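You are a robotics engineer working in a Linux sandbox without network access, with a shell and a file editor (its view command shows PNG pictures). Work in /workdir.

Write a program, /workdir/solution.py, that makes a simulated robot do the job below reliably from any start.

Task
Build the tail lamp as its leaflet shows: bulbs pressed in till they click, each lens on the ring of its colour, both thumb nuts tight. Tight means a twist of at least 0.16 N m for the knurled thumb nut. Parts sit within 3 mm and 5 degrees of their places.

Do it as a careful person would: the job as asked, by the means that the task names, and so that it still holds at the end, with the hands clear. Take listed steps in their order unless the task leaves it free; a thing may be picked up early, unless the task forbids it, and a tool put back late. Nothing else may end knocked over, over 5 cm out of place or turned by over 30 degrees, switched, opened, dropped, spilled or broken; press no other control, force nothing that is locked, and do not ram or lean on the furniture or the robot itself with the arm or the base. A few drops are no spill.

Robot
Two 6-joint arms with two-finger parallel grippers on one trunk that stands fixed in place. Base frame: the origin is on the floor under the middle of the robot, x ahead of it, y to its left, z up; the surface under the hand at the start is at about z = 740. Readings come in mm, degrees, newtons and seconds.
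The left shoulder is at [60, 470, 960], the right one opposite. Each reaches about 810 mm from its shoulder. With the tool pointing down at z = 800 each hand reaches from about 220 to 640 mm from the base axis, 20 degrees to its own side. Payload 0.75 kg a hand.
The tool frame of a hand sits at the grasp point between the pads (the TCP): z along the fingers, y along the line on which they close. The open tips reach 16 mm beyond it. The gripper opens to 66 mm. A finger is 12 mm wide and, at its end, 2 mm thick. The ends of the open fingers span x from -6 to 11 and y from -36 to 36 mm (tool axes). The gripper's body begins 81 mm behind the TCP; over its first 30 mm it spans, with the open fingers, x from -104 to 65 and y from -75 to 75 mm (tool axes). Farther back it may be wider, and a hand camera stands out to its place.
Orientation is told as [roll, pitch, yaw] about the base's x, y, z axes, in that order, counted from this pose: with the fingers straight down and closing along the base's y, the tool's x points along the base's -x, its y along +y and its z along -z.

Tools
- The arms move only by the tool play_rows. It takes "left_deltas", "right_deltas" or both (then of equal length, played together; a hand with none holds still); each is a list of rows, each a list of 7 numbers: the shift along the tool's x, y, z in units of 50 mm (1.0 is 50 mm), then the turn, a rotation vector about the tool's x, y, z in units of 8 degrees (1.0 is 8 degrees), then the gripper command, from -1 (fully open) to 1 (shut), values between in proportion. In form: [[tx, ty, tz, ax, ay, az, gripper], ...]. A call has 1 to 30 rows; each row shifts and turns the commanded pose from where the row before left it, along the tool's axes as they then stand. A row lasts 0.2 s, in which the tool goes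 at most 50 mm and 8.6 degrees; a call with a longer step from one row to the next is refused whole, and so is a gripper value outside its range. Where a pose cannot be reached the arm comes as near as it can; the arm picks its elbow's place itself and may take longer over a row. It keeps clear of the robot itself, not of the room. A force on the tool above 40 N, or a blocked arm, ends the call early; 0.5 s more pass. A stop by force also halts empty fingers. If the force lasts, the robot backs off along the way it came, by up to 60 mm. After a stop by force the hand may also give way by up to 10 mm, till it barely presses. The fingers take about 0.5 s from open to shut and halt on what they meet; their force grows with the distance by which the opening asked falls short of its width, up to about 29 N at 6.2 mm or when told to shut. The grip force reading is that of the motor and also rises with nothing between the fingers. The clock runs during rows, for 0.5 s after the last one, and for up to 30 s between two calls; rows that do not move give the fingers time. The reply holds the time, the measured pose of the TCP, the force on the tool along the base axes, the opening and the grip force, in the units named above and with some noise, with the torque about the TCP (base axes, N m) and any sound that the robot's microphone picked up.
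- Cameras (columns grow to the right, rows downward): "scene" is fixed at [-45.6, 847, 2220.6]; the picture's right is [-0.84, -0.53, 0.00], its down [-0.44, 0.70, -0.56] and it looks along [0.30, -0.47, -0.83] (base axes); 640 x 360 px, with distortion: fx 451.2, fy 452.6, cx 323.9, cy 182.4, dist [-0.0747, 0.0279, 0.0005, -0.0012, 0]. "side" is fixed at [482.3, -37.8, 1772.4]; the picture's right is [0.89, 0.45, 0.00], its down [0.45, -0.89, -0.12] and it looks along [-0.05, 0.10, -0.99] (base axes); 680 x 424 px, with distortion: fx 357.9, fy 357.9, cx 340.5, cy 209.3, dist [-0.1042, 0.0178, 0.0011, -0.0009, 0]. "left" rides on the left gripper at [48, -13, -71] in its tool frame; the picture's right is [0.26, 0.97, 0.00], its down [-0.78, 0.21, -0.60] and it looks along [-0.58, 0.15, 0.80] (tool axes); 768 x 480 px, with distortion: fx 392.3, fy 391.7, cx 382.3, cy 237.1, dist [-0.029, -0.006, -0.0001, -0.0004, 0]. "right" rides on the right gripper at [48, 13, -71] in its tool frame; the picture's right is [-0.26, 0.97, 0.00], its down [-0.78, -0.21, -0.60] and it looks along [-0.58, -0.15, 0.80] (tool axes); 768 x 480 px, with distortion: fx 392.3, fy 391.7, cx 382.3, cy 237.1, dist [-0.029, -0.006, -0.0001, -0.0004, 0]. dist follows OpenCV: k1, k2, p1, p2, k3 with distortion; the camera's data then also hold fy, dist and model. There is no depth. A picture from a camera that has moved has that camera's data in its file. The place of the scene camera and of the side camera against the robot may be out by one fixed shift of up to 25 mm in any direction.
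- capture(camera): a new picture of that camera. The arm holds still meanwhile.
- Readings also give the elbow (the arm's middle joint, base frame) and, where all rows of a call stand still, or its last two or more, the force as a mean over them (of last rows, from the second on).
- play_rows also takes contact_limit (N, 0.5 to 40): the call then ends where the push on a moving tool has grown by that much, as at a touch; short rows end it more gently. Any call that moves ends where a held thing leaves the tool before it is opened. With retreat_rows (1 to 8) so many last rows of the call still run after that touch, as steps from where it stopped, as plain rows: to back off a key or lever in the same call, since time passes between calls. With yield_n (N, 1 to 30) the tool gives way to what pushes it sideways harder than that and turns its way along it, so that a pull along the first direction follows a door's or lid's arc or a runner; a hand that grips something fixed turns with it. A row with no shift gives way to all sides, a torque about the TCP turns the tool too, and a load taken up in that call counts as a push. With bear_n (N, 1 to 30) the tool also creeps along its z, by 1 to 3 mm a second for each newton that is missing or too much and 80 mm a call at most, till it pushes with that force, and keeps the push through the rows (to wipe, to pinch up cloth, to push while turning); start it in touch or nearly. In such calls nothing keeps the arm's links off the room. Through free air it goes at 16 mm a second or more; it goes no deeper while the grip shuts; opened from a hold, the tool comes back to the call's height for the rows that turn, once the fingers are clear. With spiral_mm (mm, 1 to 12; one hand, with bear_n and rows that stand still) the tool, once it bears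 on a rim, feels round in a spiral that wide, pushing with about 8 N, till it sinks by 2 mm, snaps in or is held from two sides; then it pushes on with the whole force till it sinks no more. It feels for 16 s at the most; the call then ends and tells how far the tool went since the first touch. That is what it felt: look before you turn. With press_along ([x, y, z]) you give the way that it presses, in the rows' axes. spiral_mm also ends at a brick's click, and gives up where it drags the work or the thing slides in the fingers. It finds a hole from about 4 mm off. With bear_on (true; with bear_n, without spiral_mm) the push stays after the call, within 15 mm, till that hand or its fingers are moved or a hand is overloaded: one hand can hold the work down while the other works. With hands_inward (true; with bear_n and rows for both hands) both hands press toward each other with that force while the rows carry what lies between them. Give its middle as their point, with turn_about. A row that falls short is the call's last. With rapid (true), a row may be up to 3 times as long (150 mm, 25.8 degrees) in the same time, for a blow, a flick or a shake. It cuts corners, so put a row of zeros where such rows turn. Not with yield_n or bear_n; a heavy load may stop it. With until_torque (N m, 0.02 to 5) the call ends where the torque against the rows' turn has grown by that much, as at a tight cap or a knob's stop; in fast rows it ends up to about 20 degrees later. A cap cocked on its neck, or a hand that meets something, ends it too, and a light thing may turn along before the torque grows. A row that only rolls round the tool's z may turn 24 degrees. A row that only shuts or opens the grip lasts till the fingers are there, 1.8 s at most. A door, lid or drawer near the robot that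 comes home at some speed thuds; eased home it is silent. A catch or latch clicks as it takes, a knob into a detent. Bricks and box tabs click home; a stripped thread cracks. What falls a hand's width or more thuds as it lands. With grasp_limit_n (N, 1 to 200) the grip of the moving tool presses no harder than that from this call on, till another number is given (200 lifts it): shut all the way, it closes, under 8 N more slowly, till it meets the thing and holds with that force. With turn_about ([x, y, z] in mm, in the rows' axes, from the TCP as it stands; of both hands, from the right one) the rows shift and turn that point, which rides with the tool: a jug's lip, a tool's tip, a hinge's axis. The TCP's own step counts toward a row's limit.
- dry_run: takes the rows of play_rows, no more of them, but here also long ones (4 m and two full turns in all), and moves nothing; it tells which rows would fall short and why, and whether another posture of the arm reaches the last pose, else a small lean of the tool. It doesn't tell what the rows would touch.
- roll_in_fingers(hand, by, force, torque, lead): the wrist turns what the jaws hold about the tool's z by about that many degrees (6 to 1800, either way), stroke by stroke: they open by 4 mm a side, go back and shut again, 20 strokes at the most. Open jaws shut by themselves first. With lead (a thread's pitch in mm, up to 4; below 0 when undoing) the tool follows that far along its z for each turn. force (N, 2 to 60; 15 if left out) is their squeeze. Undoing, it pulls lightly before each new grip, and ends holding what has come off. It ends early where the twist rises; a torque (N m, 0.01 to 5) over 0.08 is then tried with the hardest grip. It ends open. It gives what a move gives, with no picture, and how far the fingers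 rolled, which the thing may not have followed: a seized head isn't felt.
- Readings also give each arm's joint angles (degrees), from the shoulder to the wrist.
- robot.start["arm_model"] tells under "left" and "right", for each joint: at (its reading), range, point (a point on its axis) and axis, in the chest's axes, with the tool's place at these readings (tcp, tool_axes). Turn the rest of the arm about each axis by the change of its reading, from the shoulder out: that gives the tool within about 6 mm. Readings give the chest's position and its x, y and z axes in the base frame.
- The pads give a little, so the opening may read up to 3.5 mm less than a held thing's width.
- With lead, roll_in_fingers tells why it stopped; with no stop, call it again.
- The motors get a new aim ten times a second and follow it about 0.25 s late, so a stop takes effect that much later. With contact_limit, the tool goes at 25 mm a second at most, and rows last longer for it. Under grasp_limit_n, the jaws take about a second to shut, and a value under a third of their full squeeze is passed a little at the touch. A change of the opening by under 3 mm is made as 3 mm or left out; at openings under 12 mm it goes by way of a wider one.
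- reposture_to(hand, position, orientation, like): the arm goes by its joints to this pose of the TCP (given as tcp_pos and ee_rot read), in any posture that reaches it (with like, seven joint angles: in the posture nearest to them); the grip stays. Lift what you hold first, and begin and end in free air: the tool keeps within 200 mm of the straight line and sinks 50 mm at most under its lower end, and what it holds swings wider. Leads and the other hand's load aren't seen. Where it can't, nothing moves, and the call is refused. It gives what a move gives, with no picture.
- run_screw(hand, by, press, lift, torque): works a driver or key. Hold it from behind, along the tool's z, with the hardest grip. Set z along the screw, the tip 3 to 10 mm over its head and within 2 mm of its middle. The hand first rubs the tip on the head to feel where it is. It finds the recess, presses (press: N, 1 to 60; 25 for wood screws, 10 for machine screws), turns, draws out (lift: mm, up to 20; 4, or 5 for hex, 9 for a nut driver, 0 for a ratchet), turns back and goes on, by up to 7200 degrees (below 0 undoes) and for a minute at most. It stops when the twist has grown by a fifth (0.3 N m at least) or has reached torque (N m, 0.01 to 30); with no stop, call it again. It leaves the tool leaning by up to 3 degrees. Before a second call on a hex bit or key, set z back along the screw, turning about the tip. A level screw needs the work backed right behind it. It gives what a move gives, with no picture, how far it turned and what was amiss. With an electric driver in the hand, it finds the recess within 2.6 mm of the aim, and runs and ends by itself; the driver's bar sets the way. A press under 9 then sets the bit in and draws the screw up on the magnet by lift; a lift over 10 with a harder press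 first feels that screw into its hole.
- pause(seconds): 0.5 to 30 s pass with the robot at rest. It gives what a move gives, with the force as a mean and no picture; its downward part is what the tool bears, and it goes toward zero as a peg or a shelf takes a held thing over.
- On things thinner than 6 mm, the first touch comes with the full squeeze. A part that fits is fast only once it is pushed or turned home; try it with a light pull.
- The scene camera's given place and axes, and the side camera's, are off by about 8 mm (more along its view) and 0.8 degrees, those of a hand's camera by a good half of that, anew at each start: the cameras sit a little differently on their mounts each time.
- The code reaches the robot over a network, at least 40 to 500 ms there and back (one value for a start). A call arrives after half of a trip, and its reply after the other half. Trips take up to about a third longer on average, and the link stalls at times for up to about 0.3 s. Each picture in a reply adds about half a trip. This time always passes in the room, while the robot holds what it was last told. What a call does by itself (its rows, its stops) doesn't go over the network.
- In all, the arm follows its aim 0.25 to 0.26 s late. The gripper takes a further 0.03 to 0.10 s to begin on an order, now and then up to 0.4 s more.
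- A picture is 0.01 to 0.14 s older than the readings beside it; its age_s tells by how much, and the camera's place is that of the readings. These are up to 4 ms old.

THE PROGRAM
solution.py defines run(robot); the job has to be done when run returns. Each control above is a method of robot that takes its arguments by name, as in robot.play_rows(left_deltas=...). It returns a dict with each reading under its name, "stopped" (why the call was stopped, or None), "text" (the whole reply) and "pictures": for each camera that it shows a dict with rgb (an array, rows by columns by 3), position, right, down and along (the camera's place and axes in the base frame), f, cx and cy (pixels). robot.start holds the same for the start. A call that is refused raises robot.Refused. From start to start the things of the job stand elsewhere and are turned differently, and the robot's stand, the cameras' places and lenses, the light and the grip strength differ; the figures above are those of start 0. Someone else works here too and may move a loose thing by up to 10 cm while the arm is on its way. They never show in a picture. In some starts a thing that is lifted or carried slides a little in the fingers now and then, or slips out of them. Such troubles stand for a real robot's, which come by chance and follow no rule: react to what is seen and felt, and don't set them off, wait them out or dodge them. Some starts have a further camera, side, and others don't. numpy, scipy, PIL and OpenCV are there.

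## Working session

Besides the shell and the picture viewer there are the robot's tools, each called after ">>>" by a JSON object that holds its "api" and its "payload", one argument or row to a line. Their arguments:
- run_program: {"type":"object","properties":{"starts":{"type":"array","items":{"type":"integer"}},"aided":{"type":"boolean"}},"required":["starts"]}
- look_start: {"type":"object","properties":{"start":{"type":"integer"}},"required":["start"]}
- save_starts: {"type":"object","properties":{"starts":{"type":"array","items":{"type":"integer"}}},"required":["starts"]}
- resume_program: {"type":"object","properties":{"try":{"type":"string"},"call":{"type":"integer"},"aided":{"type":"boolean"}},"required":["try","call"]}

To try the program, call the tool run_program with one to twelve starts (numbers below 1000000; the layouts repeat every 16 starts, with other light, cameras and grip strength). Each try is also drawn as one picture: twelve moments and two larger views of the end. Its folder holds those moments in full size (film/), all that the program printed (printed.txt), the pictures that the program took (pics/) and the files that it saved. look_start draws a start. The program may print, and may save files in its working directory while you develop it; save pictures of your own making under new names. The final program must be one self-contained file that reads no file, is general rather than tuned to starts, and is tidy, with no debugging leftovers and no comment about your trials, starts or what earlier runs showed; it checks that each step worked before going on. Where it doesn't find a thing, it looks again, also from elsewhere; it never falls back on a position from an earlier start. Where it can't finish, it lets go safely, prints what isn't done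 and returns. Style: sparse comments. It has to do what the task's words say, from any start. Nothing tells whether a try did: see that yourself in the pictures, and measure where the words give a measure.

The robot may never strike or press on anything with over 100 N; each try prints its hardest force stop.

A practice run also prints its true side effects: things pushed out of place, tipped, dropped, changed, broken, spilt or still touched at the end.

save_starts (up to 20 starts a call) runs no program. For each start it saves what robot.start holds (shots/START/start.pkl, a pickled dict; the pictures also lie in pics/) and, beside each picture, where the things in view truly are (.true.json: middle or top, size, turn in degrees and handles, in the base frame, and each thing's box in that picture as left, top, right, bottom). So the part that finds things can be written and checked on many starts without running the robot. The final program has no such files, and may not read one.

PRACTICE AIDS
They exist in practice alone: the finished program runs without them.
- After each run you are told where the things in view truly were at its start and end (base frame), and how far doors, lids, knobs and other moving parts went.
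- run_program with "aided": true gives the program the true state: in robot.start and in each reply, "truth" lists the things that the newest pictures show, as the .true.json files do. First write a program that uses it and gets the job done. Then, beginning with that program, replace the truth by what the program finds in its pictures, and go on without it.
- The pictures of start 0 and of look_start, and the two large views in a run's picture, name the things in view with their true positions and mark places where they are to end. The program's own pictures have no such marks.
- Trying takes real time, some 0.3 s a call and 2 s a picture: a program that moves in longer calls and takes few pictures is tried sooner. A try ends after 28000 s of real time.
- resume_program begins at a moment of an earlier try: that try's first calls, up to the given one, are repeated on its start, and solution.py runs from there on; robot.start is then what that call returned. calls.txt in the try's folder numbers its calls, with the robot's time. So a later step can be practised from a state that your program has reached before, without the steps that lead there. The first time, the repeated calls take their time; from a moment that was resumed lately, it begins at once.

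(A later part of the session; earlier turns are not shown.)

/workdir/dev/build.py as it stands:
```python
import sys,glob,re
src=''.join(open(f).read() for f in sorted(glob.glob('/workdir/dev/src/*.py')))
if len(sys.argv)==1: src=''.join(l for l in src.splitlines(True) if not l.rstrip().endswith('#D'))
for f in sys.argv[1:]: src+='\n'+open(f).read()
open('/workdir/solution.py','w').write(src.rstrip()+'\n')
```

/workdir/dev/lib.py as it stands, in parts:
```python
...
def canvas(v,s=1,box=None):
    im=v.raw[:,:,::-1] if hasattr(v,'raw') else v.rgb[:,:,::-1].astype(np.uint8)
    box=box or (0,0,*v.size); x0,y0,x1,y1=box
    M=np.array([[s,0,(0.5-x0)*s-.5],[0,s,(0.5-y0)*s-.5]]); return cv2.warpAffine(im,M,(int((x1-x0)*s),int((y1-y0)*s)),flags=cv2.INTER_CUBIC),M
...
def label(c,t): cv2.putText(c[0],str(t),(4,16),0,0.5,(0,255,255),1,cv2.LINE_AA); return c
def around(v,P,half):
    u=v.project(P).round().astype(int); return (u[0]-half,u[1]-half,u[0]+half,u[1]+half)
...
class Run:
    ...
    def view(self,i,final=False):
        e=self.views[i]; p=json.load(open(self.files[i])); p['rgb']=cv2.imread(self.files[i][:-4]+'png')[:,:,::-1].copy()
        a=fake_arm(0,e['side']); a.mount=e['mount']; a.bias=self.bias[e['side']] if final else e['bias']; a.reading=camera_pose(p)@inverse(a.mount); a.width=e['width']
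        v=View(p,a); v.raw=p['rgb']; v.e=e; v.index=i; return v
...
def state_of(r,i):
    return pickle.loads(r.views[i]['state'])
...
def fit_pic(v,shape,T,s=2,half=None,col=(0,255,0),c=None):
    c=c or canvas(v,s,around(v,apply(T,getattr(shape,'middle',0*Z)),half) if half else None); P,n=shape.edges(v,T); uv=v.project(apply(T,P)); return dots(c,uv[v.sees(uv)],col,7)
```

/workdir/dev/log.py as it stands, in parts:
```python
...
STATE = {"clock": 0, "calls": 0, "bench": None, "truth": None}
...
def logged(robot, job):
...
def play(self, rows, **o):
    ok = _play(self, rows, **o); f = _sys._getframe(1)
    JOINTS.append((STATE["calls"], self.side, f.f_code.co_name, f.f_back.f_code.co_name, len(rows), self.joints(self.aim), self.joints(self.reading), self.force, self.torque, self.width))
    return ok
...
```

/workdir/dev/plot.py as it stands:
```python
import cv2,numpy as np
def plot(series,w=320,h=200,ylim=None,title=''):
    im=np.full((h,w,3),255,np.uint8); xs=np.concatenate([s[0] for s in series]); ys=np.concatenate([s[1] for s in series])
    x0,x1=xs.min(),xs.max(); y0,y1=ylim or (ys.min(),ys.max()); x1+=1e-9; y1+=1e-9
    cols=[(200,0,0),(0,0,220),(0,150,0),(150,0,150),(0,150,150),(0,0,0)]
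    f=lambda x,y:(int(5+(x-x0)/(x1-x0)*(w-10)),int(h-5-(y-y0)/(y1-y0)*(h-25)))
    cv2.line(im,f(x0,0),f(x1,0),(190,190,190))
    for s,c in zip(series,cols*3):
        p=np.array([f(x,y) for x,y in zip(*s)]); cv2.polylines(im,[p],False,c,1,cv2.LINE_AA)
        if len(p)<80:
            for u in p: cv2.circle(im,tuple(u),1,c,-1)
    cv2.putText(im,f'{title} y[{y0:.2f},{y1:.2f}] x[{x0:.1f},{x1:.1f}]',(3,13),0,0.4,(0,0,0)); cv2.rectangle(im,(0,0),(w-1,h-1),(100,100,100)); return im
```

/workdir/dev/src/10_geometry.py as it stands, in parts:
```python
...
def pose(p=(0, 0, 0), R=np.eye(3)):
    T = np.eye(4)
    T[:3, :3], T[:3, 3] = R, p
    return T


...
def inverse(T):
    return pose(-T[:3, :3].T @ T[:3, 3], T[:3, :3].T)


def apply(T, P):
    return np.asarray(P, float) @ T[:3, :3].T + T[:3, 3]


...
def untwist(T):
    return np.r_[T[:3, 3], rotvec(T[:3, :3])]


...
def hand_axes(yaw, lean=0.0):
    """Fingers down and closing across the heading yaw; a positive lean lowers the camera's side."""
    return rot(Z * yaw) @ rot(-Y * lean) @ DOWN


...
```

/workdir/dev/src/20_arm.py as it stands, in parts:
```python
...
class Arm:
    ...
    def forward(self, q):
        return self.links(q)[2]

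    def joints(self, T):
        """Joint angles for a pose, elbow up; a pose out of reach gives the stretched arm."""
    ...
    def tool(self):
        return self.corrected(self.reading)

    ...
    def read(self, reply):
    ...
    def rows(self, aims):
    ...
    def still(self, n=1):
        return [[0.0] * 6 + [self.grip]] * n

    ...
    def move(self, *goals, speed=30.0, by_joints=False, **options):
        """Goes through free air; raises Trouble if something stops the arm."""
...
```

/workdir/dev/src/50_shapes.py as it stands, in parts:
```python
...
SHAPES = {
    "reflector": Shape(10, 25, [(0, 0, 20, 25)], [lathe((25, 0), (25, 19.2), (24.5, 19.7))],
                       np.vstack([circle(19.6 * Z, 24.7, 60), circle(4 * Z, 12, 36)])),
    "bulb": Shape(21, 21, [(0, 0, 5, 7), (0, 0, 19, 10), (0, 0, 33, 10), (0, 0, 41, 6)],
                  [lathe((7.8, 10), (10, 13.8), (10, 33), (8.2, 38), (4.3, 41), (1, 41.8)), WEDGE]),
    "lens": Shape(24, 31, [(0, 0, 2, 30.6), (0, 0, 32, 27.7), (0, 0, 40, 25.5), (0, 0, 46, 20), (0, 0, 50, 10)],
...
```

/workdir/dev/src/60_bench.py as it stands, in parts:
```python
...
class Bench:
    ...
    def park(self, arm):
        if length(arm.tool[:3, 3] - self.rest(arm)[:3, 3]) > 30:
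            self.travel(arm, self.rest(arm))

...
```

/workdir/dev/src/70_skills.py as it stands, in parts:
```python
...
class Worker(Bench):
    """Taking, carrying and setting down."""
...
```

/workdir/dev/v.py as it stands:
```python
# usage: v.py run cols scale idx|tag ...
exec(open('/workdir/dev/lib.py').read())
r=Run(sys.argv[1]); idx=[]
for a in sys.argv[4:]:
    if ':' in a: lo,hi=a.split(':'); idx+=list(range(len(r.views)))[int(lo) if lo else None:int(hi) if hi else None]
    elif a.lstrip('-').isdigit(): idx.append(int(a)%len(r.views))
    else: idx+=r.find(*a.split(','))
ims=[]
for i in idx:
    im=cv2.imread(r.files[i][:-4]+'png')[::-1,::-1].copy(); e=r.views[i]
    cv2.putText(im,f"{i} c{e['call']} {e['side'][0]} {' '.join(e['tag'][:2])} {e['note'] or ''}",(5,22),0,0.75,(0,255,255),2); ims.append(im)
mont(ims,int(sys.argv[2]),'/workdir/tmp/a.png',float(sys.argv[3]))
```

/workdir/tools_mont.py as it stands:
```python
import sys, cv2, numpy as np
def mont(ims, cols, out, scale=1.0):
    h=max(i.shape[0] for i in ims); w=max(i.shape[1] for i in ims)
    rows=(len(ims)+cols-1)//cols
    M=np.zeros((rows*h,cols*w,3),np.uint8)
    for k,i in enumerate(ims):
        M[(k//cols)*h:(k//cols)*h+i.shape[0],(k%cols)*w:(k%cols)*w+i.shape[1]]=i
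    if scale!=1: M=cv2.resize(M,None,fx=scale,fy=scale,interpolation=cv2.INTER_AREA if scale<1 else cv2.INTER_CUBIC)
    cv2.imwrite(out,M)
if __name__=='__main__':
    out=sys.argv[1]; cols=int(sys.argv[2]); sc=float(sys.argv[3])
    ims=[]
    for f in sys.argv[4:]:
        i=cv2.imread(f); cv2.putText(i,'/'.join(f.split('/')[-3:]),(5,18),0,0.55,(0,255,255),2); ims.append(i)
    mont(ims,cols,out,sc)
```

```bash
cd /workdir && grep -v "^  view" runs/009_start9/out.txt | cut -c1-220 | head -90; ls runs/009_start9/pics | head -5; ls runs/009_start9/pics | wc -l
```

```text
plans [-25.1, 5.2, -25.1, -25.1, 0.2, 2.7, 4.1, -90.3]
   spot bulb 0.0 0.87 [0.37 0.04 0.  ]
   spot bulb 0.84 0.98 [-0.28 -0.32  0.  ]
   grasp error [-4.27 -2.91 -9.91 -0.    0.75  0.03]
   width 4.2 [-0.09  0.89  3.13]
   meeting 29.94356301404773 82.17877676406695 [330.   0. 960.] [0.43 0.75 0.5 ]
   in hand 0.73 [-0.25  5.83 -1.57 -8.69  0.18 -0.03]
   seen 0.43 [-0.87 -1.65 -1.68  0.25  0.6  -0.  ] error [-2.82 -0.33 -4.18  0.44  0.86 -0.2 ]
   seen 0.38 [-2.28 -1.57 -2.54  0.3   0.24  0.  ] error [-2.31 -1.29 -3.03  0.28  0.52 -0.13]
   width 18.5 [-3.02  3.2   0.22]
== checkpoint passed72 call 214 view 8 clock 256.7
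   in hand 0.92 [-3.79 -1.6   0.21 -0.47  4.07 -0.02]
   lamp 0.81 [ 0.57 -0.23  0.58  0.03 -0.    0.26]
   in hand 0.89 [-0.95 -0.45  2.78  0.07  2.21  0.04]
   lamp 0.87 [-0.12  0.15 -0.03  0.04 -0.01  0.04]
   in hand 0.82 [ 2.03  0.89  3.35  0.52 -1.9  -0.03]
   lamp 0.86 [ 0.02  0.    0.14  0.05 -0.01 -0.03]
   at 15 [ 0.71 -1.55 14.8 ] [-0.5 -0.8  0.8]
   at 12.5 [-0.01  0.3  11.89] [-2.4  3.5 -0.3]
   at 10 [1.21 0.49 9.81] [1.5 0.  7.1]
   at 7 [-2.7   0.18  5.61] [-2.9  4.2  0.6]
   in hand 0.78 [ 0.66  1.18  0.83  0.47 -0.82 -0.03]
   push 2 [ 0.53 -2.15  4.47] [-0.1  0.2  1. ] 18.5
   push -3 [ 1.88 -3.    2.41] [-1.74  1.11  4.99] 18.5
   push -8 [ 2.66 -3.52  1.38] [-4.66  4.24 11.85] 18.5
   [247] heard: ['heard: snap']
   push -13 [ 4.47 -5.02  0.4 ] [-5.88  6.18 17.16] 18.5
   push -18 [ 5.79 -6.42  0.34] [-5.17  5.18 19.33] 18.5
   push -23 [ 7.51 -8.14  0.03] [-6.63  7.4  23.79] 18.5
   push -28 [ 8.78 -8.84 -3.39] [-6.79  7.62 25.4 ] 18.5
   push -33 [ 9.73 -8.74 -7.95] [-6.21  7.85 24.76] 18.5
   push -38 [ 11.97 -11.55  -7.94] [-7.93  9.83 28.63] 18.5
   in hand 0.76 [ 2.99  0.29  4.65  0.37 -5.39  0.22]
   lamp 0.4 [ 0.04  1.36 -1.05  0.02  0.01 -0.24]
plans [-25.1, -25.1, -25.1, 0.2, 5.2, -90.3]
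   spot bulb 0.84 0.97 [-0.3  0.   0. ]
   spot bulb 0.97 0.97 [-0.01 -0.31  0.  ]
   grasp error [ 0.09 -0.39  0.01 -0.28 -0.76  0.3 ]
   width 4.2 [-1.33  0.74  0.93]
   meeting 29.94356301404773 55.10654250286939 [330.   0. 960.] [ 0.43 -0.75  0.5 ]
   in hand 0.99 [-0.12  0.4   0.21 -0.34  0.11 -0.03]
   seen 0.89 [ 0.39  0.41  0.08  0.63 -0.84  0.  ] error [ 0.36  1.84  0.17  0.36 -0.03  0.23]
   seen 0.81 [ 0.88 -0.15 -0.09 -0.22 -1.4   0.  ] error [-0.57  2.02 -1.12  0.13  0.33  0.15]
   width 18.5 [-0.38 -0.84  0.28]
== checkpoint passed0 call 290 view 22 clock 342.1
   in hand 0.69 [-4.44  0.5   4.28 -0.08  8.29 -0.09]
   lamp 0.81 [-2.53  2.88 -0.21 -0.01 -0.    1.14]
   in hand 0.83 [ 0.11  0.03  2.39  0.02  3.53 -0.03]
   lamp 0.78 [-0.    0.14 -0.04  0.03 -0.    0.2 ]
   in hand 0.72 [-1.67 -0.02  0.91 -0.12  0.54  0.04]
   lamp 0.68 [-0.16  0.23 -0.11  0.08 -0.02 -0.02]
   at 15 [ 1.86  0.95 17.56] [ 2.1  3.7 13.5]
   at 12.5 [-9.65  1.21 -0.9 ] [-1.8  1.7 14.9]
   at 10 [ 1.36  2.39 11.83] [3.5 5.2 0.8]
   at 7 [0.77 0.05 7.09] [-2.1 -4.5  1.5]
   in hand 0.73 [-1.56  0.17  3.07  0.08 -0.92 -0.04]
   push 2 [ 0.36 -2.3   0.31] [-3.3 -1.6  1. ] 18.2
   push -3 [ 1.64 -0.25 -0.57] [-3.39 -5.08  7.36] 18.2
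   push -8 [ 3.3   1.46 -0.75] [-4.7  -5.61 10.8 ] 18.2
   push -13 [ 4.91  2.52 -0.83] [-4.99 -5.8  14.85] 18.2
   push -18 [ 6.55  4.22 -0.91] [-5.8  -6.65 18.86] 18.2
   push -23 [ 8.43  6.61 -1.07] [-5.58 -7.05 20.58] 18.2
   push -28 [ 9.52  7.73 -1.05] [-6.3  -8.36 23.04] 18.2
   push -33 [12.46 10.56 -1.  ] [-5.46 -6.91 25.11] 18.2
   push -38 [13.32 11.35 -1.18] [ -7.83 -10.32  28.75] 18.2
   in hand 0.71 [ 10.4   -0.75   0.14  -0.41 -11.63  -0.2 ]
   lamp 0.19 [ 0.48  0.9   0.09 -0.01 -0.   -0.04]
plans [-25.1, -25.1, 0.2, -90.3]
   spot bulb 0.0 0.98 [0.3  0.29 0.  ]
   spot bulb 0.97 0.97 [0.71 0.15 0.  ]
   grasp error [-0.62  0.72  0.14  0.19  0.62 -0.03]
   width 4.2 [ 0.23 -0.21  1.44]
   meeting 29.94356301404773 55.605731691096196 [330.   0. 960.] [ 0.43 -0.75  0.5 ]
   in hand 0.98 [-0.06  0.58  0.03  0.46  0.33 -0.  ]
   seen 0.42 [ 1.09 -0.01 -0.97 -0.   -0.48  0.  ] error [-1.66  2.02 -1.79 -0.19  0.02  0.26]
   seen 0.67 [ 4.48  0.99 -0.27  0.02 -1.62 -0.  ] error [ 1.92  0.19 -2.76 -0.09  0.06 -0.04]
   width 29.4 [-4.97  0.13  1.63]
   [369] heard: ['heard: thud']
   [370] heard: ['heard: thud']
== checkpoint passed-72 call 370 view 36 clock 447.6
   in hand 0.5 [ 5.48 -0.4   3.42  0.44 -5.86  0.02]
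   lamp 0.04 [ 0.05  0.63 -0.02  0.    0.   -0.09]
   in hand 0.48 [-3.26  0.19  4.21  0.75  6.04 -0.15]
   lamp 0.11 [ 0.24  0.39 -0.31  0.    0.   -0.52]
   in hand 0.7 [ 2.12  0.34  0.42  0.57 -3.49  0.07]
   lamp 0.13 [-0.51  0.08  0.53 -0.02  0.    0.8 ]
   at 15 [-0.12 -0.14 14.98] [-2.2 -2.7  1.7]
   at 12.5 [ 0.18 -0.12 13.04] [-1.4 -3.4  1.4]
   at 10 [ 1.27  0.6  11.93] [-1.2 -1.9 10.8]
   at 7 [ 2.58  1.33 11.34] [ 0.8 -0.3 32.2]
203_right.json
203_right.png
205_right.json
205_right.png
222_right.json
84
```

```bash
cd /workdir && python dev/v.py 009_start9 4 0.52 0:14 && cp tmp/a.png tmp/b.png && python dev/v.py 009_start9 4 0.52 16:28 31:35
```

```text
(no output)
```

View /workdir/tmp/b.png

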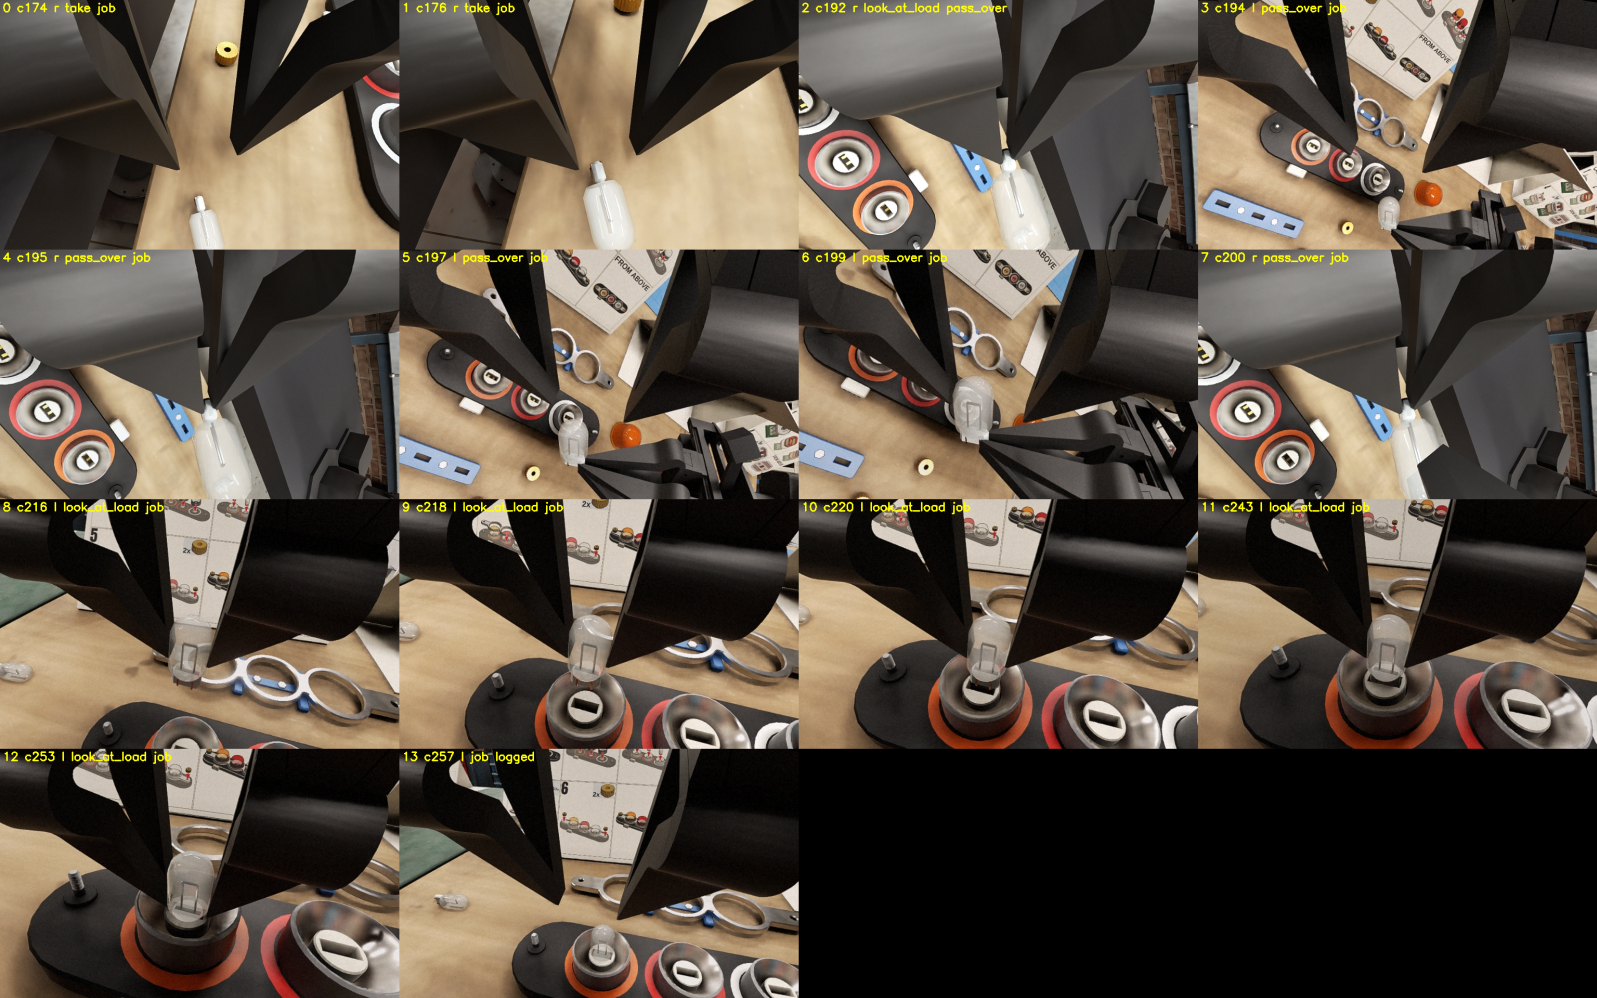

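View /workdir/tmp/a.png

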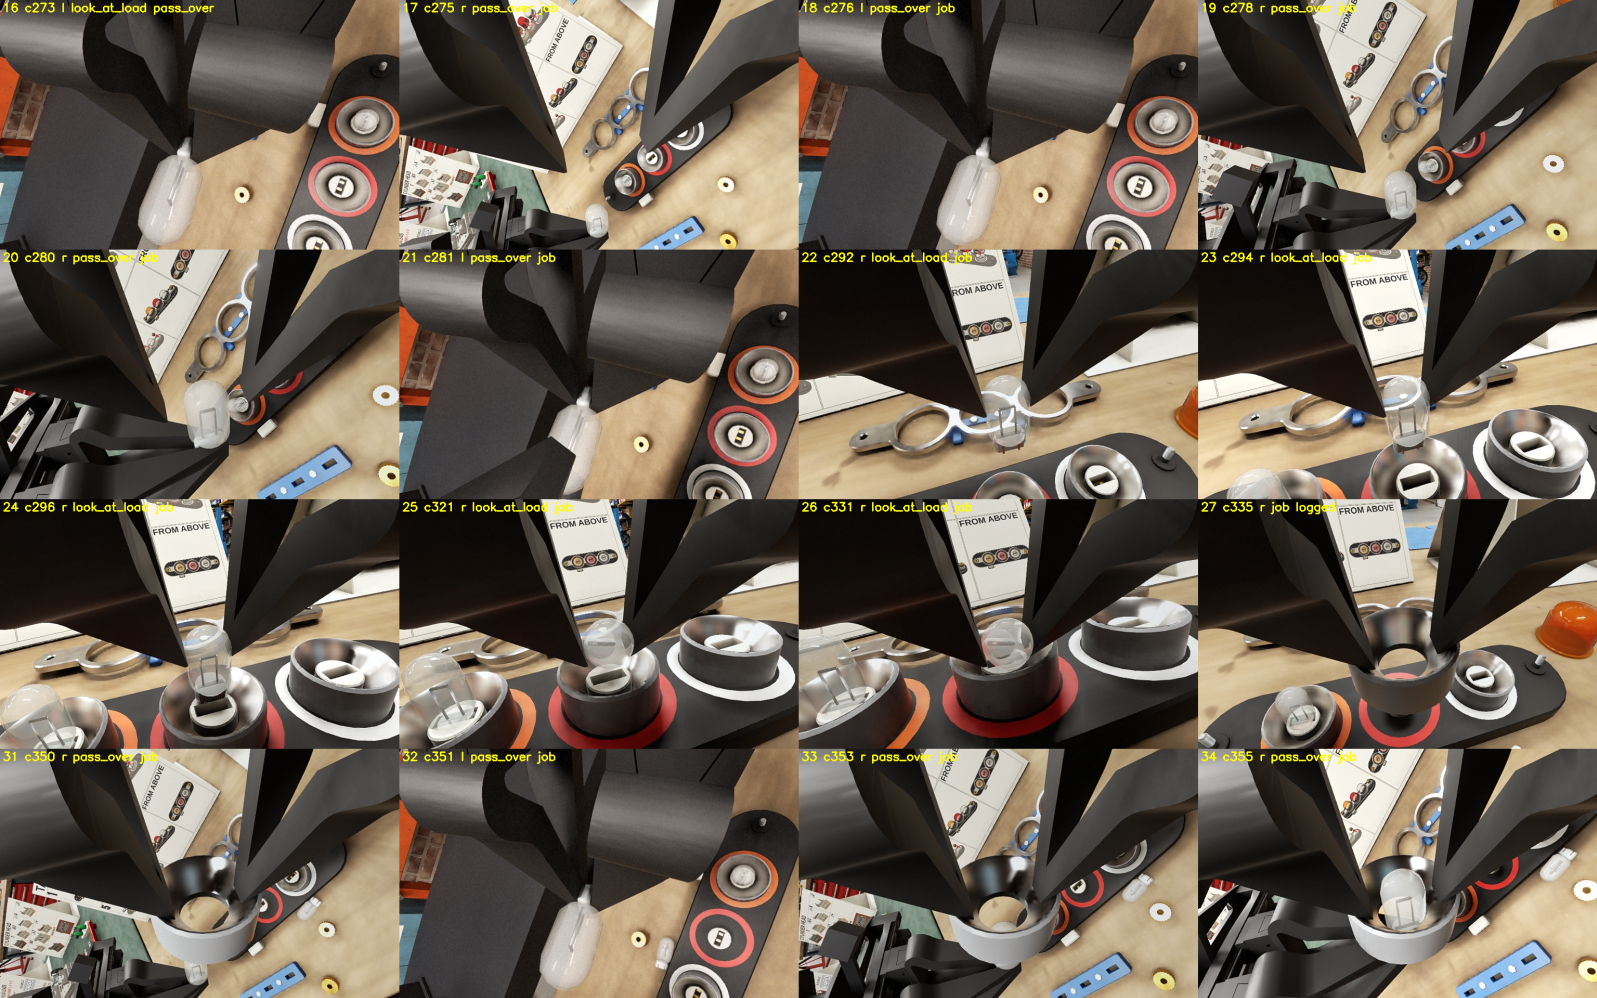

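```bash
cd /workdir && cat > dev/q3.py <<'E'
exec(open('/workdir/dev/lib.py').read())
r=Run('009_start9'); ims=[]
for i in (8,9,10,22,23,24):
    v=r.view(i); S=state_of(r,8 if i<20 else 22); held=S['arms'][v.e['side']]['held']; T=v.tool@held
    ims.append(label(canvas(v,3,around(v,apply(T,18*Z),100)),i)[0][::-1,::-1].copy()); 
    if i in (8,22): ims[-1]=fit_pic(v,SHAPES['bulb'],T,c=canvas(v,3,around(v,apply(T,18*Z),100)))[0][::-1,::-1].copy()
    print(held[:3,3],held[:3,2])
mont(ims,3,'tmp/a.png')
for j in r.joints:
    if 176<j[0]<189 or 296<j[0]<321: print(j[0],j[2],j[6],'slack',j[5]-j[6],j[7])
E
python dev/q3.py
```

```text
[12.99 -0.21 40.56] [-0.33  0.01 -0.94]
[12.99 -0.21 40.56] [-0.33  0.01 -0.94]
[12.99 -0.21 40.56] [-0.33  0.01 -0.94]
[14.97 -0.   41.08] [-0.32  0.   -0.95]
[14.97 -0.   41.08] [-0.32  0.   -0.95]
[14.97 -0.   41.08] [-0.32  0.   -0.95]
177 move [ 65.25  28.8  111.7  -12.13  49.15 -39.27] slack [ 0.34  1.24  1.15  0.45 -1.83 -0.21] [0.1 0.6 2. ]
178 settle [ 65.25  28.8  111.7  -12.13  49.15 -39.27] slack [ 0.34  2.    2.02  0.98 -3.43 -0.42] [0.2 0.2 1. ]
179 settle [ 65.25  28.8  111.7  -12.13  49.15 -39.27] slack [ 0.34  2.75  2.89  1.5  -5.03 -0.63] [0.2 0.7 1.7]
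180 settle [ 65.25  28.8  111.7  -12.13  49.15 -39.27] slack [ 0.34  3.51  3.75  2.02 -6.64 -0.83] [0.2 0.8 1.4]
181 settle [ 65.25  28.8  111.7  -12.13  49.15 -39.27] slack [ 0.34  4.26  4.62  2.54 -8.24 -1.04] [1.2 1.2 0.7]
182 settle [ 65.25  28.8  111.7  -12.13  49.15 -39.27] slack [ 0.34  5.02  5.49  3.06 -9.84 -1.25] [0.5 0.  1.7]
183 settle [ 65.25  28.8  111.7  -12.13  49.15 -39.27] slack [  0.34   5.77   6.35   3.59 -11.44  -1.46] [0.2 0.3 2.1]
184 settle [ 65.25  28.8  111.7  -12.13  49.15 -39.27] slack [  0.34   6.53   7.22   4.11 -13.04  -1.67] [0.7 0.3 0.8]
185 settle [ 65.25  28.8  111.7  -12.13  49.15 -39.27] slack [  0.34   7.28   8.09   4.63 -14.64  -1.88] [0.6 0.5 0.5]
186 settle [ 65.25  28.8  111.7  -12.13  49.15 -39.27] slack [  0.34   8.04   8.96   5.15 -16.24  -2.08] [ 0.8 -0.3  1.5]
187 settle [ 65.25  28.8  111.7  -12.13  49.15 -39.27] slack [  0.34   8.79   9.82   5.68 -17.84  -2.29] [0.5 0.  1.9]
188 set_opening [ 65.27  28.82 111.7  -11.96  48.98 -39.36] slack [  0.31   8.77   9.83   5.51 -17.67  -2.2 ] [-0.09  0.89  3.13]
297 settle [ 61.61  45.95  72.38 -33.87  51.09  78.07] slack [ 0.27  0.25  0.66  0.06 -0.43  0.76] [-0.2 -0.8  3.9]
298 settle [ 61.57  45.97  72.39 -33.82  50.86  78.18] slack [ 0.31  0.36  0.86  0.38 -0.55  1.05] [-1.3 -1.1 10.2]
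299 settle [ 61.56  46.03  72.34 -33.93  50.77  78.52] slack [ 0.39  0.42  1.13  0.1  -0.61  1.12] [-1.4 -2.5  9.2]
300 settle [ 61.69  45.99  72.6  -34.56  50.58  79.12] slack [ 0.36  0.56  1.1   0.64 -0.42  0.74] [-0.9 -1.1 13.6]
301 settle [ 61.71  45.83  72.99 -34.87  50.16  79.44] slack [ 0.33  0.79  0.88  1.28 -0.    0.33] [-0.9 -2.5 14.4]
302 settle [ 61.65  45.8   73.02 -34.71  50.06  79.29] slack [0.39 0.93 0.96 1.47 0.16 0.37] [ 2.1  3.7 13.5]
303 settle [ 61.65  45.8   73.02 -34.71  50.06  79.46] slack [ 0.47  1.26  1.12  1.47 -0.28  0.77] [-0.3 -1.5 14.7]
304 settle [ 61.69  45.73  73.24 -35.03  49.82  80.11] slack [ 0.5   1.66  1.06  1.79 -0.11  0.27] [-0.7 -3.  21.6]
305 settle [ 61.69  45.77  73.17 -34.9   49.91  79.93] slack [ 0.5   1.98  1.14  2.03  0.2  -0.03] [-0.8 -1.4 21.2]
306 settle [ 61.66  45.73  73.28 -34.26  49.83  79.  ] slack [ 0.54  2.32  1.15  1.59 -0.13  0.61] [-2.8 -3.6 23.1]
307 settle [ 61.66  45.74  73.32 -34.27  49.74  79.12] slack [ 0.53  2.6   1.22  1.33 -0.19  0.89] [-3.5 -5.4 24.8]
308 settle [ 62.4   47.29  73.53 -34.1   49.57  79.62] slack [-0.21  1.35  1.01  0.92 -0.01  0.67] [-1.8  1.7 14.9]
309 settle [ 62.44  47.3   73.57 -34.38  49.6   80.9 ] slack [-0.73 -0.63 -0.15  0.53  0.89 -0.41] [1.4 4.8 2.8]
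310 settle [ 61.35  47.26  73.1  -34.49  50.91  79.88] slack [-0.13 -1.1  -0.35  0.14  0.13 -0.2 ] [-0.3 -0.9  0.8]
311 settle [ 61.38  47.25  73.09 -34.87  50.27  79.82] slack [ 0.23 -1.61 -0.59  0.35  0.26 -0.28] [1.9 2.1 0.9]
312 settle [ 61.72  46.81  72.81 -34.59  50.57  79.53] slack [ 0.26 -1.66 -0.58  0.51  0.36 -0.09] [1.2 1.1 0.5]
313 settle [ 61.7   46.85  71.97 -34.34  50.69  79.35] slack [ 0.28 -1.7  -0.04  0.52 -0.16 -0.11] [ 0.3 -0.6  0.4]
314 settle [ 61.66  46.8   72.08 -34.17  50.35  79.24] slack [ 0.32 -1.64  0.11  0.51  0.19 -0.18] [3.5 5.2 0.8]
315 settle [ 61.69  46.92  72.27 -34.22  50.28  79.34] slack [ 0.29 -0.15  0.43  0.03 -0.02  0.22] [-0.7 -1.   0.7]
316 settle [ 61.7   47.11  72.25 -34.35  50.28  79.24] slack [ 0.28 -0.24  0.7  -0.04 -0.14  0.43] [0.2 0.3 0.9]
317 settle [ 61.71  47.04  73.02 -34.5   50.04  79.31] slack [ 0.27 -0.17  0.07  0.11  0.1   0.46] [0.4 2.1 0.5]
318 settle [ 61.71  47.08  72.95 -34.5   50.12  79.37] slack [ 0.27 -0.21 -0.18  0.11  0.02  0.61] [-0.4 -1.8  0.7]
319 settle [ 61.71  47.04  73.01 -34.47  50.01  79.71] slack [ 0.27 -0.17 -0.56  0.08  0.13  0.4 ] [-2.6 -3.7  0.5]
320 settle [ 61.69  47.07  72.61 -34.76  50.03  79.9 ] slack [ 0.29 -0.2  -0.45  0.3   0.11 -0.15] [-2.1 -4.5  1.5]
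```

View /workdir/tmp/a.png

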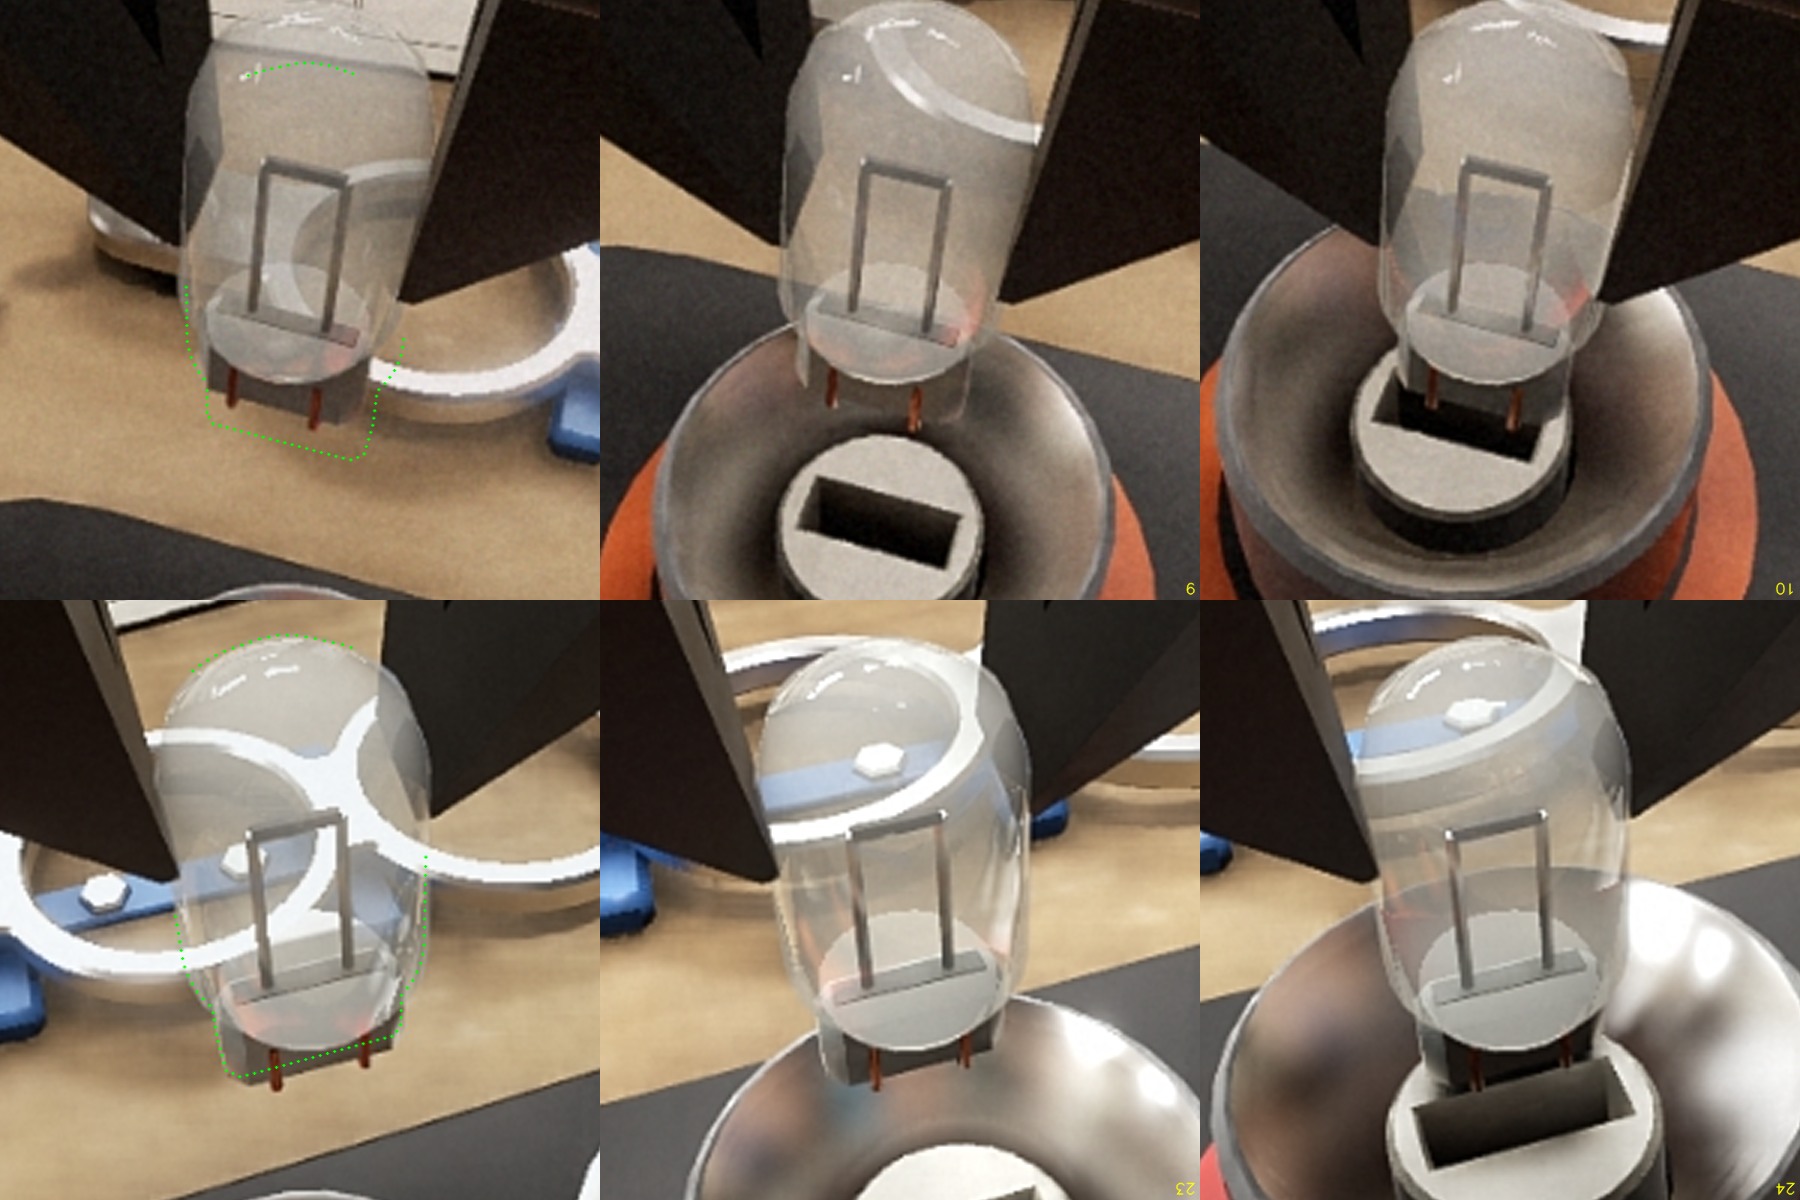

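```bash
cd /workdir && cat > dev/t4.py <<'E'
def job(robot):
    b = STATE["bench"] = Worker(robot); rng = np.random.default_rng(1)
    b.park(b.right); b.park(b.left)
    a = b.right
    for p, yaw, lean in (([242, -181, 760], 24, 0), ([242, -181, 760], 114, 12), ([242, -181, 760], 24, 30), ([200, -181, 760], 114, 0), ([200, -181, 760], 204, 0), ([200, 0, 760], 90, 20)):
        aim = a.aim; rows = a.rows([pose([p[0], p[1], 900], hand_axes(yaw, lean)), pose(p, hand_axes(yaw, lean))]); a.aim = aim
        step = untwist(inverse(aim) @ pose(p, hand_axes(yaw, lean)))
        r = robot.dry_run(right_deltas=[[*(step[:3] / 50).tolist(), *(step[3:] / 8).tolist(), -1]]); print(p, yaw, lean, {k: v for k, v in r.items() if 'left' not in k and 'right' not in k and k != 'truth'})
    for a in b.arms:
        T = pose([440, -40 * a.mirror, 880], hand_axes(25 * a.mirror, 20)); a.move(T, by_joints=True, speed=40)
        q = a.joints(a.aim)
        def go(dq, tag):
            q[:] += dq; a.play(a.rows([a.forward(q)]) + a.still(1))
        for sign in (1, -1, 1):
            for i in range(22): go(sign * np.array([0.07, 0.16, 0.1, 0.07, -0.07, 0.07]), 'ramp')
        for i in range(60):
            go(rng.choice([-1, 1], 6) * rng.uniform(0.1, 1.6, 6) * [1, 2, 1.3, 1, 1, 1] - 0.15 * (q - a.joints(T)), 'step')
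        print({k: v for k, v in STATE['last'].items() if k != 'truth'})
        b.park(a)
def run(robot): logged(robot, job)
E
python dev/build.py dev/log.py dev/t4.py
```

```text
(no output)
```

>>> {"api": "run_program", "payload": {
  "starts": [9,4,13],
  "aided": true
}}

```text
start 9: the program ran to its end; ended at 260 s after 264 calls; force stops 0; side effects: none; picture: runs/010_start9/film.png
truly, at the start (base frame, mm): tail lamp housing middle [399.0, -6.0, 757.0], turned -89.0 degrees; lamp reflector middle [268.0, 192.0, 750.0], turned -93.0 degrees; orange lens middle [439.0, -234.0, 765.0], turned -99.0 degrees; lamp reflector middle [347.0, 248.0, 750.0], turned -60.0 degrees; red lens middle [410.0, -375.0, 765.0], turned 9.0 degrees; lamp reflector middle [493.0, 219.0, 750.0], turned 56.0 degrees; white lens middle [313.0, -296.0, 765.0], turned -82.0 degrees; chrome bezel middle [521.0, -3.0, 752.0], turned -89.0 degrees; wedge bulb middle [428.0, 275.0, 750.0], turned 101.0 degrees; wedge bulb middle [242.0, -181.0, 750.0], turned 114.0 degrees; wedge bulb middle [255.0, 284.0, 750.0], turned 160.0 degrees; knurled thumb nut middle [305.0, -70.0, 747.0], turned 25.0 degrees; knurled thumb nut middle [238.0, -18.0, 747.0], turned 172.0 degrees; kit box leaflet middle [660.0, -370.0, 873.0], turned 91.0 degrees; dirty filter middle [432.0, -520.0, 762.0], turned -86.0 degrees
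truly, at the end (base frame, mm): tail lamp housing middle [399.0, -6.0, 757.0], turned -89.0 degrees; lamp reflector middle [268.0, 192.0, 750.0], turned -93.0 degrees; orange lens middle [439.0, -234.0, 765.0], turned -99.0 degrees; lamp reflector middle [347.0, 248.0, 750.0], turned -60.0 degrees; red lens middle [410.0, -375.0, 765.0], turned 9.0 degrees; lamp reflector middle [493.0, 219.0, 750.0], turned 56.0 degrees; white lens middle [313.0, -296.0, 765.0], turned -82.0 degrees; chrome bezel middle [521.0, -3.0, 752.0], turned -89.0 degrees; wedge bulb middle [428.0, 275.0, 750.0], turned 101.0 degrees; wedge bulb middle [242.0, -181.0, 750.0], turned 114.0 degrees; wedge bulb middle [255.0, 284.0, 750.0], turned 160.0 degrees; knurled thumb nut middle [305.0, -70.0, 747.0], turned 25.0 degrees; knurled thumb nut middle [238.0, -18.0, 747.0], turned 172.0 degrees; dirty filter middle [432.0, -520.0, 762.0], turned -86.0 degrees; wing nut middle [405.0, -696.0, 873.0], turned -89.0 degrees; air cleaner lid middle [406.0, -756.0, 866.0], turned -89.0 degrees
truly, parts that move: blue kit box left lid wing turns from 90 (shut) to 0 (open) degrees: 0 at the start, 0 to 0 on the way, 0 at the end
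 0.0, 'right_joint angles': [52.4, 35.8, 0.0, 69.8, -8.1, 58.1, 33.9], 'right_elbow': [197.1, -293.0, 1168.1], "right joints allow a turn about the tool's z of": [140.0, -210.0], 'chest position': [-0.1, 0.2, 960.0], 'chest axes': [[1.0, 0.0, 0.0], [0.0, 1.0, 0.0], [0.0, 0.0, 1.0]], 'pictures': {}}
calls 264 pictures 0 clock 259.9 real 129 cpu 1

start 4: the program ran to its end; ended at 334 s after 264 calls; force stops 0; side effects: none; picture: runs/010_start4/film.png
truly, at the start (base frame, mm): tail lamp housing middle [482.0, -51.0, 757.0], turned -90.0 degrees; lamp reflector middle [435.0, 272.0, 750.0], turned -107.0 degrees; orange lens middle [536.0, -296.0, 765.0], turned -162.0 degrees; lamp reflector middle [516.0, 300.0, 750.0], turned 82.0 degrees; red lens middle [355.0, -280.0, 765.0], turned 75.0 degrees; lamp reflector middle [594.0, 310.0, 750.0], turned -70.0 degrees; white lens middle [415.0, -364.0, 765.0], turned 88.0 degrees; chrome bezel middle [586.0, 1.0, 752.0], turned -90.0 degrees; wedge bulb middle [313.0, -134.0, 750.0], turned -76.0 degrees; wedge bulb middle [556.0, 222.0, 750.0], turned 127.0 degrees; wedge bulb middle [318.0, 316.0, 750.0], turned 66.0 degrees; knurled thumb nut middle [392.0, 148.0, 747.0], turned 177.0 degrees; knurled thumb nut middle [296.0, -15.0, 747.0], turned 42.0 degrees
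truly, at the end (base frame, mm): tail lamp housing middle [482.0, -51.0, 757.0], turned -90.0 degrees; lamp reflector middle [435.0, 272.0, 750.0], turned -107.0 degrees; orange lens middle [536.0, -296.0, 765.0], turned -162.0 degrees; lamp reflector middle [516.0, 300.0, 750.0], turned 82.0 degrees; red lens middle [355.0, -280.0, 765.0], turned 75.0 degrees; lamp reflector middle [594.0, 310.0, 750.0], turned -70.0 degrees; white lens middle [415.0, -364.0, 765.0], turned 88.0 degrees; chrome bezel middle [586.0, 1.0, 752.0], turned -90.0 degrees; wedge bulb middle [313.0, -134.0, 750.0], turned -76.0 degrees; wedge bulb middle [556.0, 222.0, 750.0], turned 127.0 degrees; wedge bulb middle [318.0, 316.0, 750.0], turned 66.0 degrees; knurled thumb nut middle [392.0, 148.0, 747.0], turned 177.0 degrees; knurled thumb nut middle [296.0, -15.0, 747.0], turned 42.0 degrees; dirty filter middle [482.0, -513.0, 762.0], turned -87.0 degrees; wing nut middle [451.0, -688.0, 873.0], turned -90.0 degrees; air cleaner lid middle [450.0, -748.0, 866.0], turned -90.0 degrees
: 0.0, 'right_joint angles': [52.3, 36.0, 0.0, 69.5, -7.7, 58.3, 33.7], 'right_elbow': [197.0, -292.0, 1168.0], "right joints allow a turn about the tool's z of": [140.0, -210.0], 'chest position': [0.0, 0.0, 959.9], 'chest axes': [[1.0, 0.0, 0.0], [0.0, 1.0, 0.0], [0.0, 0.0, 1.0]], 'pictures': {}}
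calls 264 pictures 0 clock 333.5 real 156 cpu 1

start 13: the program ran to its end; ended at 296 s after 264 calls; force stops 0; side effects: none; picture: runs/010_start13/film.png
truly, at the start (base frame, mm): tail lamp housing middle [392.0, 103.0, 757.0], turned -84.0 degrees; lamp reflector middle [260.0, 329.0, 750.0], turned 178.0 degrees; orange lens middle [509.0, -132.0, 765.0], turned 26.0 degrees; lamp reflector middle [414.0, 318.0, 750.0], turned 107.0 degrees; red lens middle [406.0, -120.0, 765.0], turned 155.0 degrees; lamp reflector middle [391.0, 405.0, 750.0], turned 37.0 degrees; white lens middle [348.0, -254.0, 765.0], turned 4.0 degrees; chrome bezel middle [505.0, 110.0, 752.0], turned -85.0 degrees; wedge bulb middle [217.0, 410.0, 750.0], turned 2.0 degrees; wedge bulb middle [330.0, -146.0, 750.0], turned -115.0 degrees; wedge bulb middle [327.0, 384.0, 750.0], turned 93.0 degrees; knurled thumb nut middle [273.0, -176.0, 747.0], turned -148.0 degrees; knurled thumb nut middle [274.0, 78.0, 747.0], turned 179.0 degrees; tail lamp leaflet middle [644.0, 230.0, 873.0], turned -85.0 degrees
truly, at the end (base frame, mm): tail lamp housing middle [392.0, 103.0, 757.0], turned -84.0 degrees; lamp reflector middle [260.0, 329.0, 750.0], turned 178.0 degrees; orange lens middle [509.0, -132.0, 765.0], turned 26.0 degrees; lamp reflector middle [414.0, 318.0, 750.0], turned 107.0 degrees; red lens middle [406.0, -120.0, 765.0], turned 155.0 degrees; lamp reflector middle [391.0, 405.0, 750.0], turned 37.0 degrees; white lens middle [348.0, -254.0, 765.0], turned 4.0 degrees; chrome bezel middle [505.0, 110.0, 752.0], turned -85.0 degrees; wedge bulb middle [217.0, 410.0, 750.0], turned 2.0 degrees; wedge bulb middle [330.0, -146.0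, 750.0], turned -115.0 degrees; wedge bulb middle [327.0, 384.0, 750.0], turned 93.0 degrees; knurled thumb nut middle [273.0, -176.0, 747.0], turned -148.0 degrees; knurled thumb nut middle [274.0, 78.0, 747.0], turned 179.0 degrees; wing nut middle [442.0, -589.0, 873.0], turned -85.0 degrees; dirty filter middle [455.0, -412.0, 762.0], turned -82.0 degrees; air cleaner lid middle [447.0, -649.0, 866.0], turned -85.0 degrees
 0.1, 'right_joint angles': [52.5, 35.6, 0.0, 70.2, -7.9, 57.9, 34.2], 'right_elbow': [196.0, -292.9, 1168.9], "right joints allow a turn about the tool's z of": [140.0, -210.0], 'chest position': [0.1, -0.1, 959.9], 'chest axes': [[1.0, 0.0, 0.0], [0.0, 1.0, 0.0], [0.0, 0.0, 1.0]], 'pictures': {}}
calls 264 pictures 0 clock 295.7 real 145 cpu 1
```

```bash
cd /workdir && head -7 runs/010_start9/out.txt | cut -c1-900; cat > dev/f1.py <<'E'
exec(open('/workdir/dev/lib.py').read())
from plot import plot
ims=[]
for name in ('010_start9','010_start4','010_start13'):
    r=Run(name)
    for side in ('left','right'):
        J=[j for j in r.joints if j[1]==side and j[2]=='go']; A=np.array([j[5] for j in J]); Q=np.array([j[6] for j in J])
        for k in range(6): ims.append(plot([(np.arange(66),A[:66,k]-A[0,k]),(np.arange(66),Q[:66,k]-A[0,k])],300,170,title=f'{name[9:]}{side[0]} q{k}'))
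mont(ims,6,'tmp/a.png')
E
python dev/f1.py
```

```text
[242, -181, 760] 24 0 {'stopped': None, 'text': 'every row is in reach', 'every row is in reach': '', 'pictures': {}}
[242, -181, 760] 114 12 {'stopped': None, 'text': 'every row is in reach', 'every row is in reach': '', 'pictures': {}}
[242, -181, 760] 24 30 {'stopped': None, 'text': "right hand would fall short: row 1 (row 1: the arm would meet the robot's body; short by 46.0 mm and 4.0 degrees; no clear posture reaches the last pose from here; it does with the tool turned by [-12.0, 27.0, 0.0] degrees about the base axes)", 'pictures': {}}
[200, -181, 760] 114 0 {'stopped': None, 'text': "right hand would fall short: row 1 (row 1: the arm would meet the robot's body; short by 81.0 mm and 22.0 degrees; no clear posture reaches the last pose from here)", 'pictures': {}}
[200, -181, 760] 204 0 {'stopped': None, 'text': "right hand would fall short: row 1 (row 1: the arm would meet the robot's body; short by 79.0 mm and 42.0 degrees; no clear posture reaches the last pose from here; it does with the tool turned by [-12.0, 27.0, 0.0] degrees about the base axes)", 'pictures': {}}
[200, 0, 760] 90 20 {'stopped': None, 'text': "right hand would fall short: row 1 (row 1: the arm would meet the robot's body; short by 119.0 mm and 18.0 degrees; no clear posture reaches the last pose from here)", 'pictures': {}}
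{'stopped': None, 'text': "clock: 128.9\nleft_tcp_pos: [452.8, 52.1, 896.2]\nleft_ee_rot: [-1.5, -20.7, -23.4]\nleft_force: [-3.6, 3.6, 0.2]\nleft_ft_torque: [0.05, -0.01, -0.03]\nleft_width: 66.1\nleft_grasp_force: 0.1\nleft_joint angles: [49.4, 34.9, 0.0, 72.3, -9.4, 53.8, 30.0]\nleft_elbow: [203.9, 302.9, 1172.0]\nright_tcp_pos: [287.9, -388.4, 1010.3]\nright_ee_rot: [0.2, -0.8, 19.8]\nright_force: [2.6, 1.4, 0.4]\nright_ft_torque: [-0.03, 0.13, 0.0]\nright_width: 66.1\nright_grasp_force: 0.1\nright_joint angles: [19.6, -21.8, 0.0, 121.5, 0.2, 79.6, -0.3]\nright_elbow: [6.9, -488.9, 1261.1]\nleft joints allow a turn about the tool's z of: [200.0, -140.0]\nchest position: [-0.1, 0.2, 960.0]\nchest axes: [[1.0, 0.0, 0.0], [0.0, 1.0, 0.0], [0.0, 0.0, 1.0]]", 'clock': 128.9, 'left_tcp_pos': [452.8, 52.1, 896.2], 'left_ee_rot': [-1.5, -20.7, -23.4], 'left_force': [-3.6, 3.6, 0.2], 'left_ft
```

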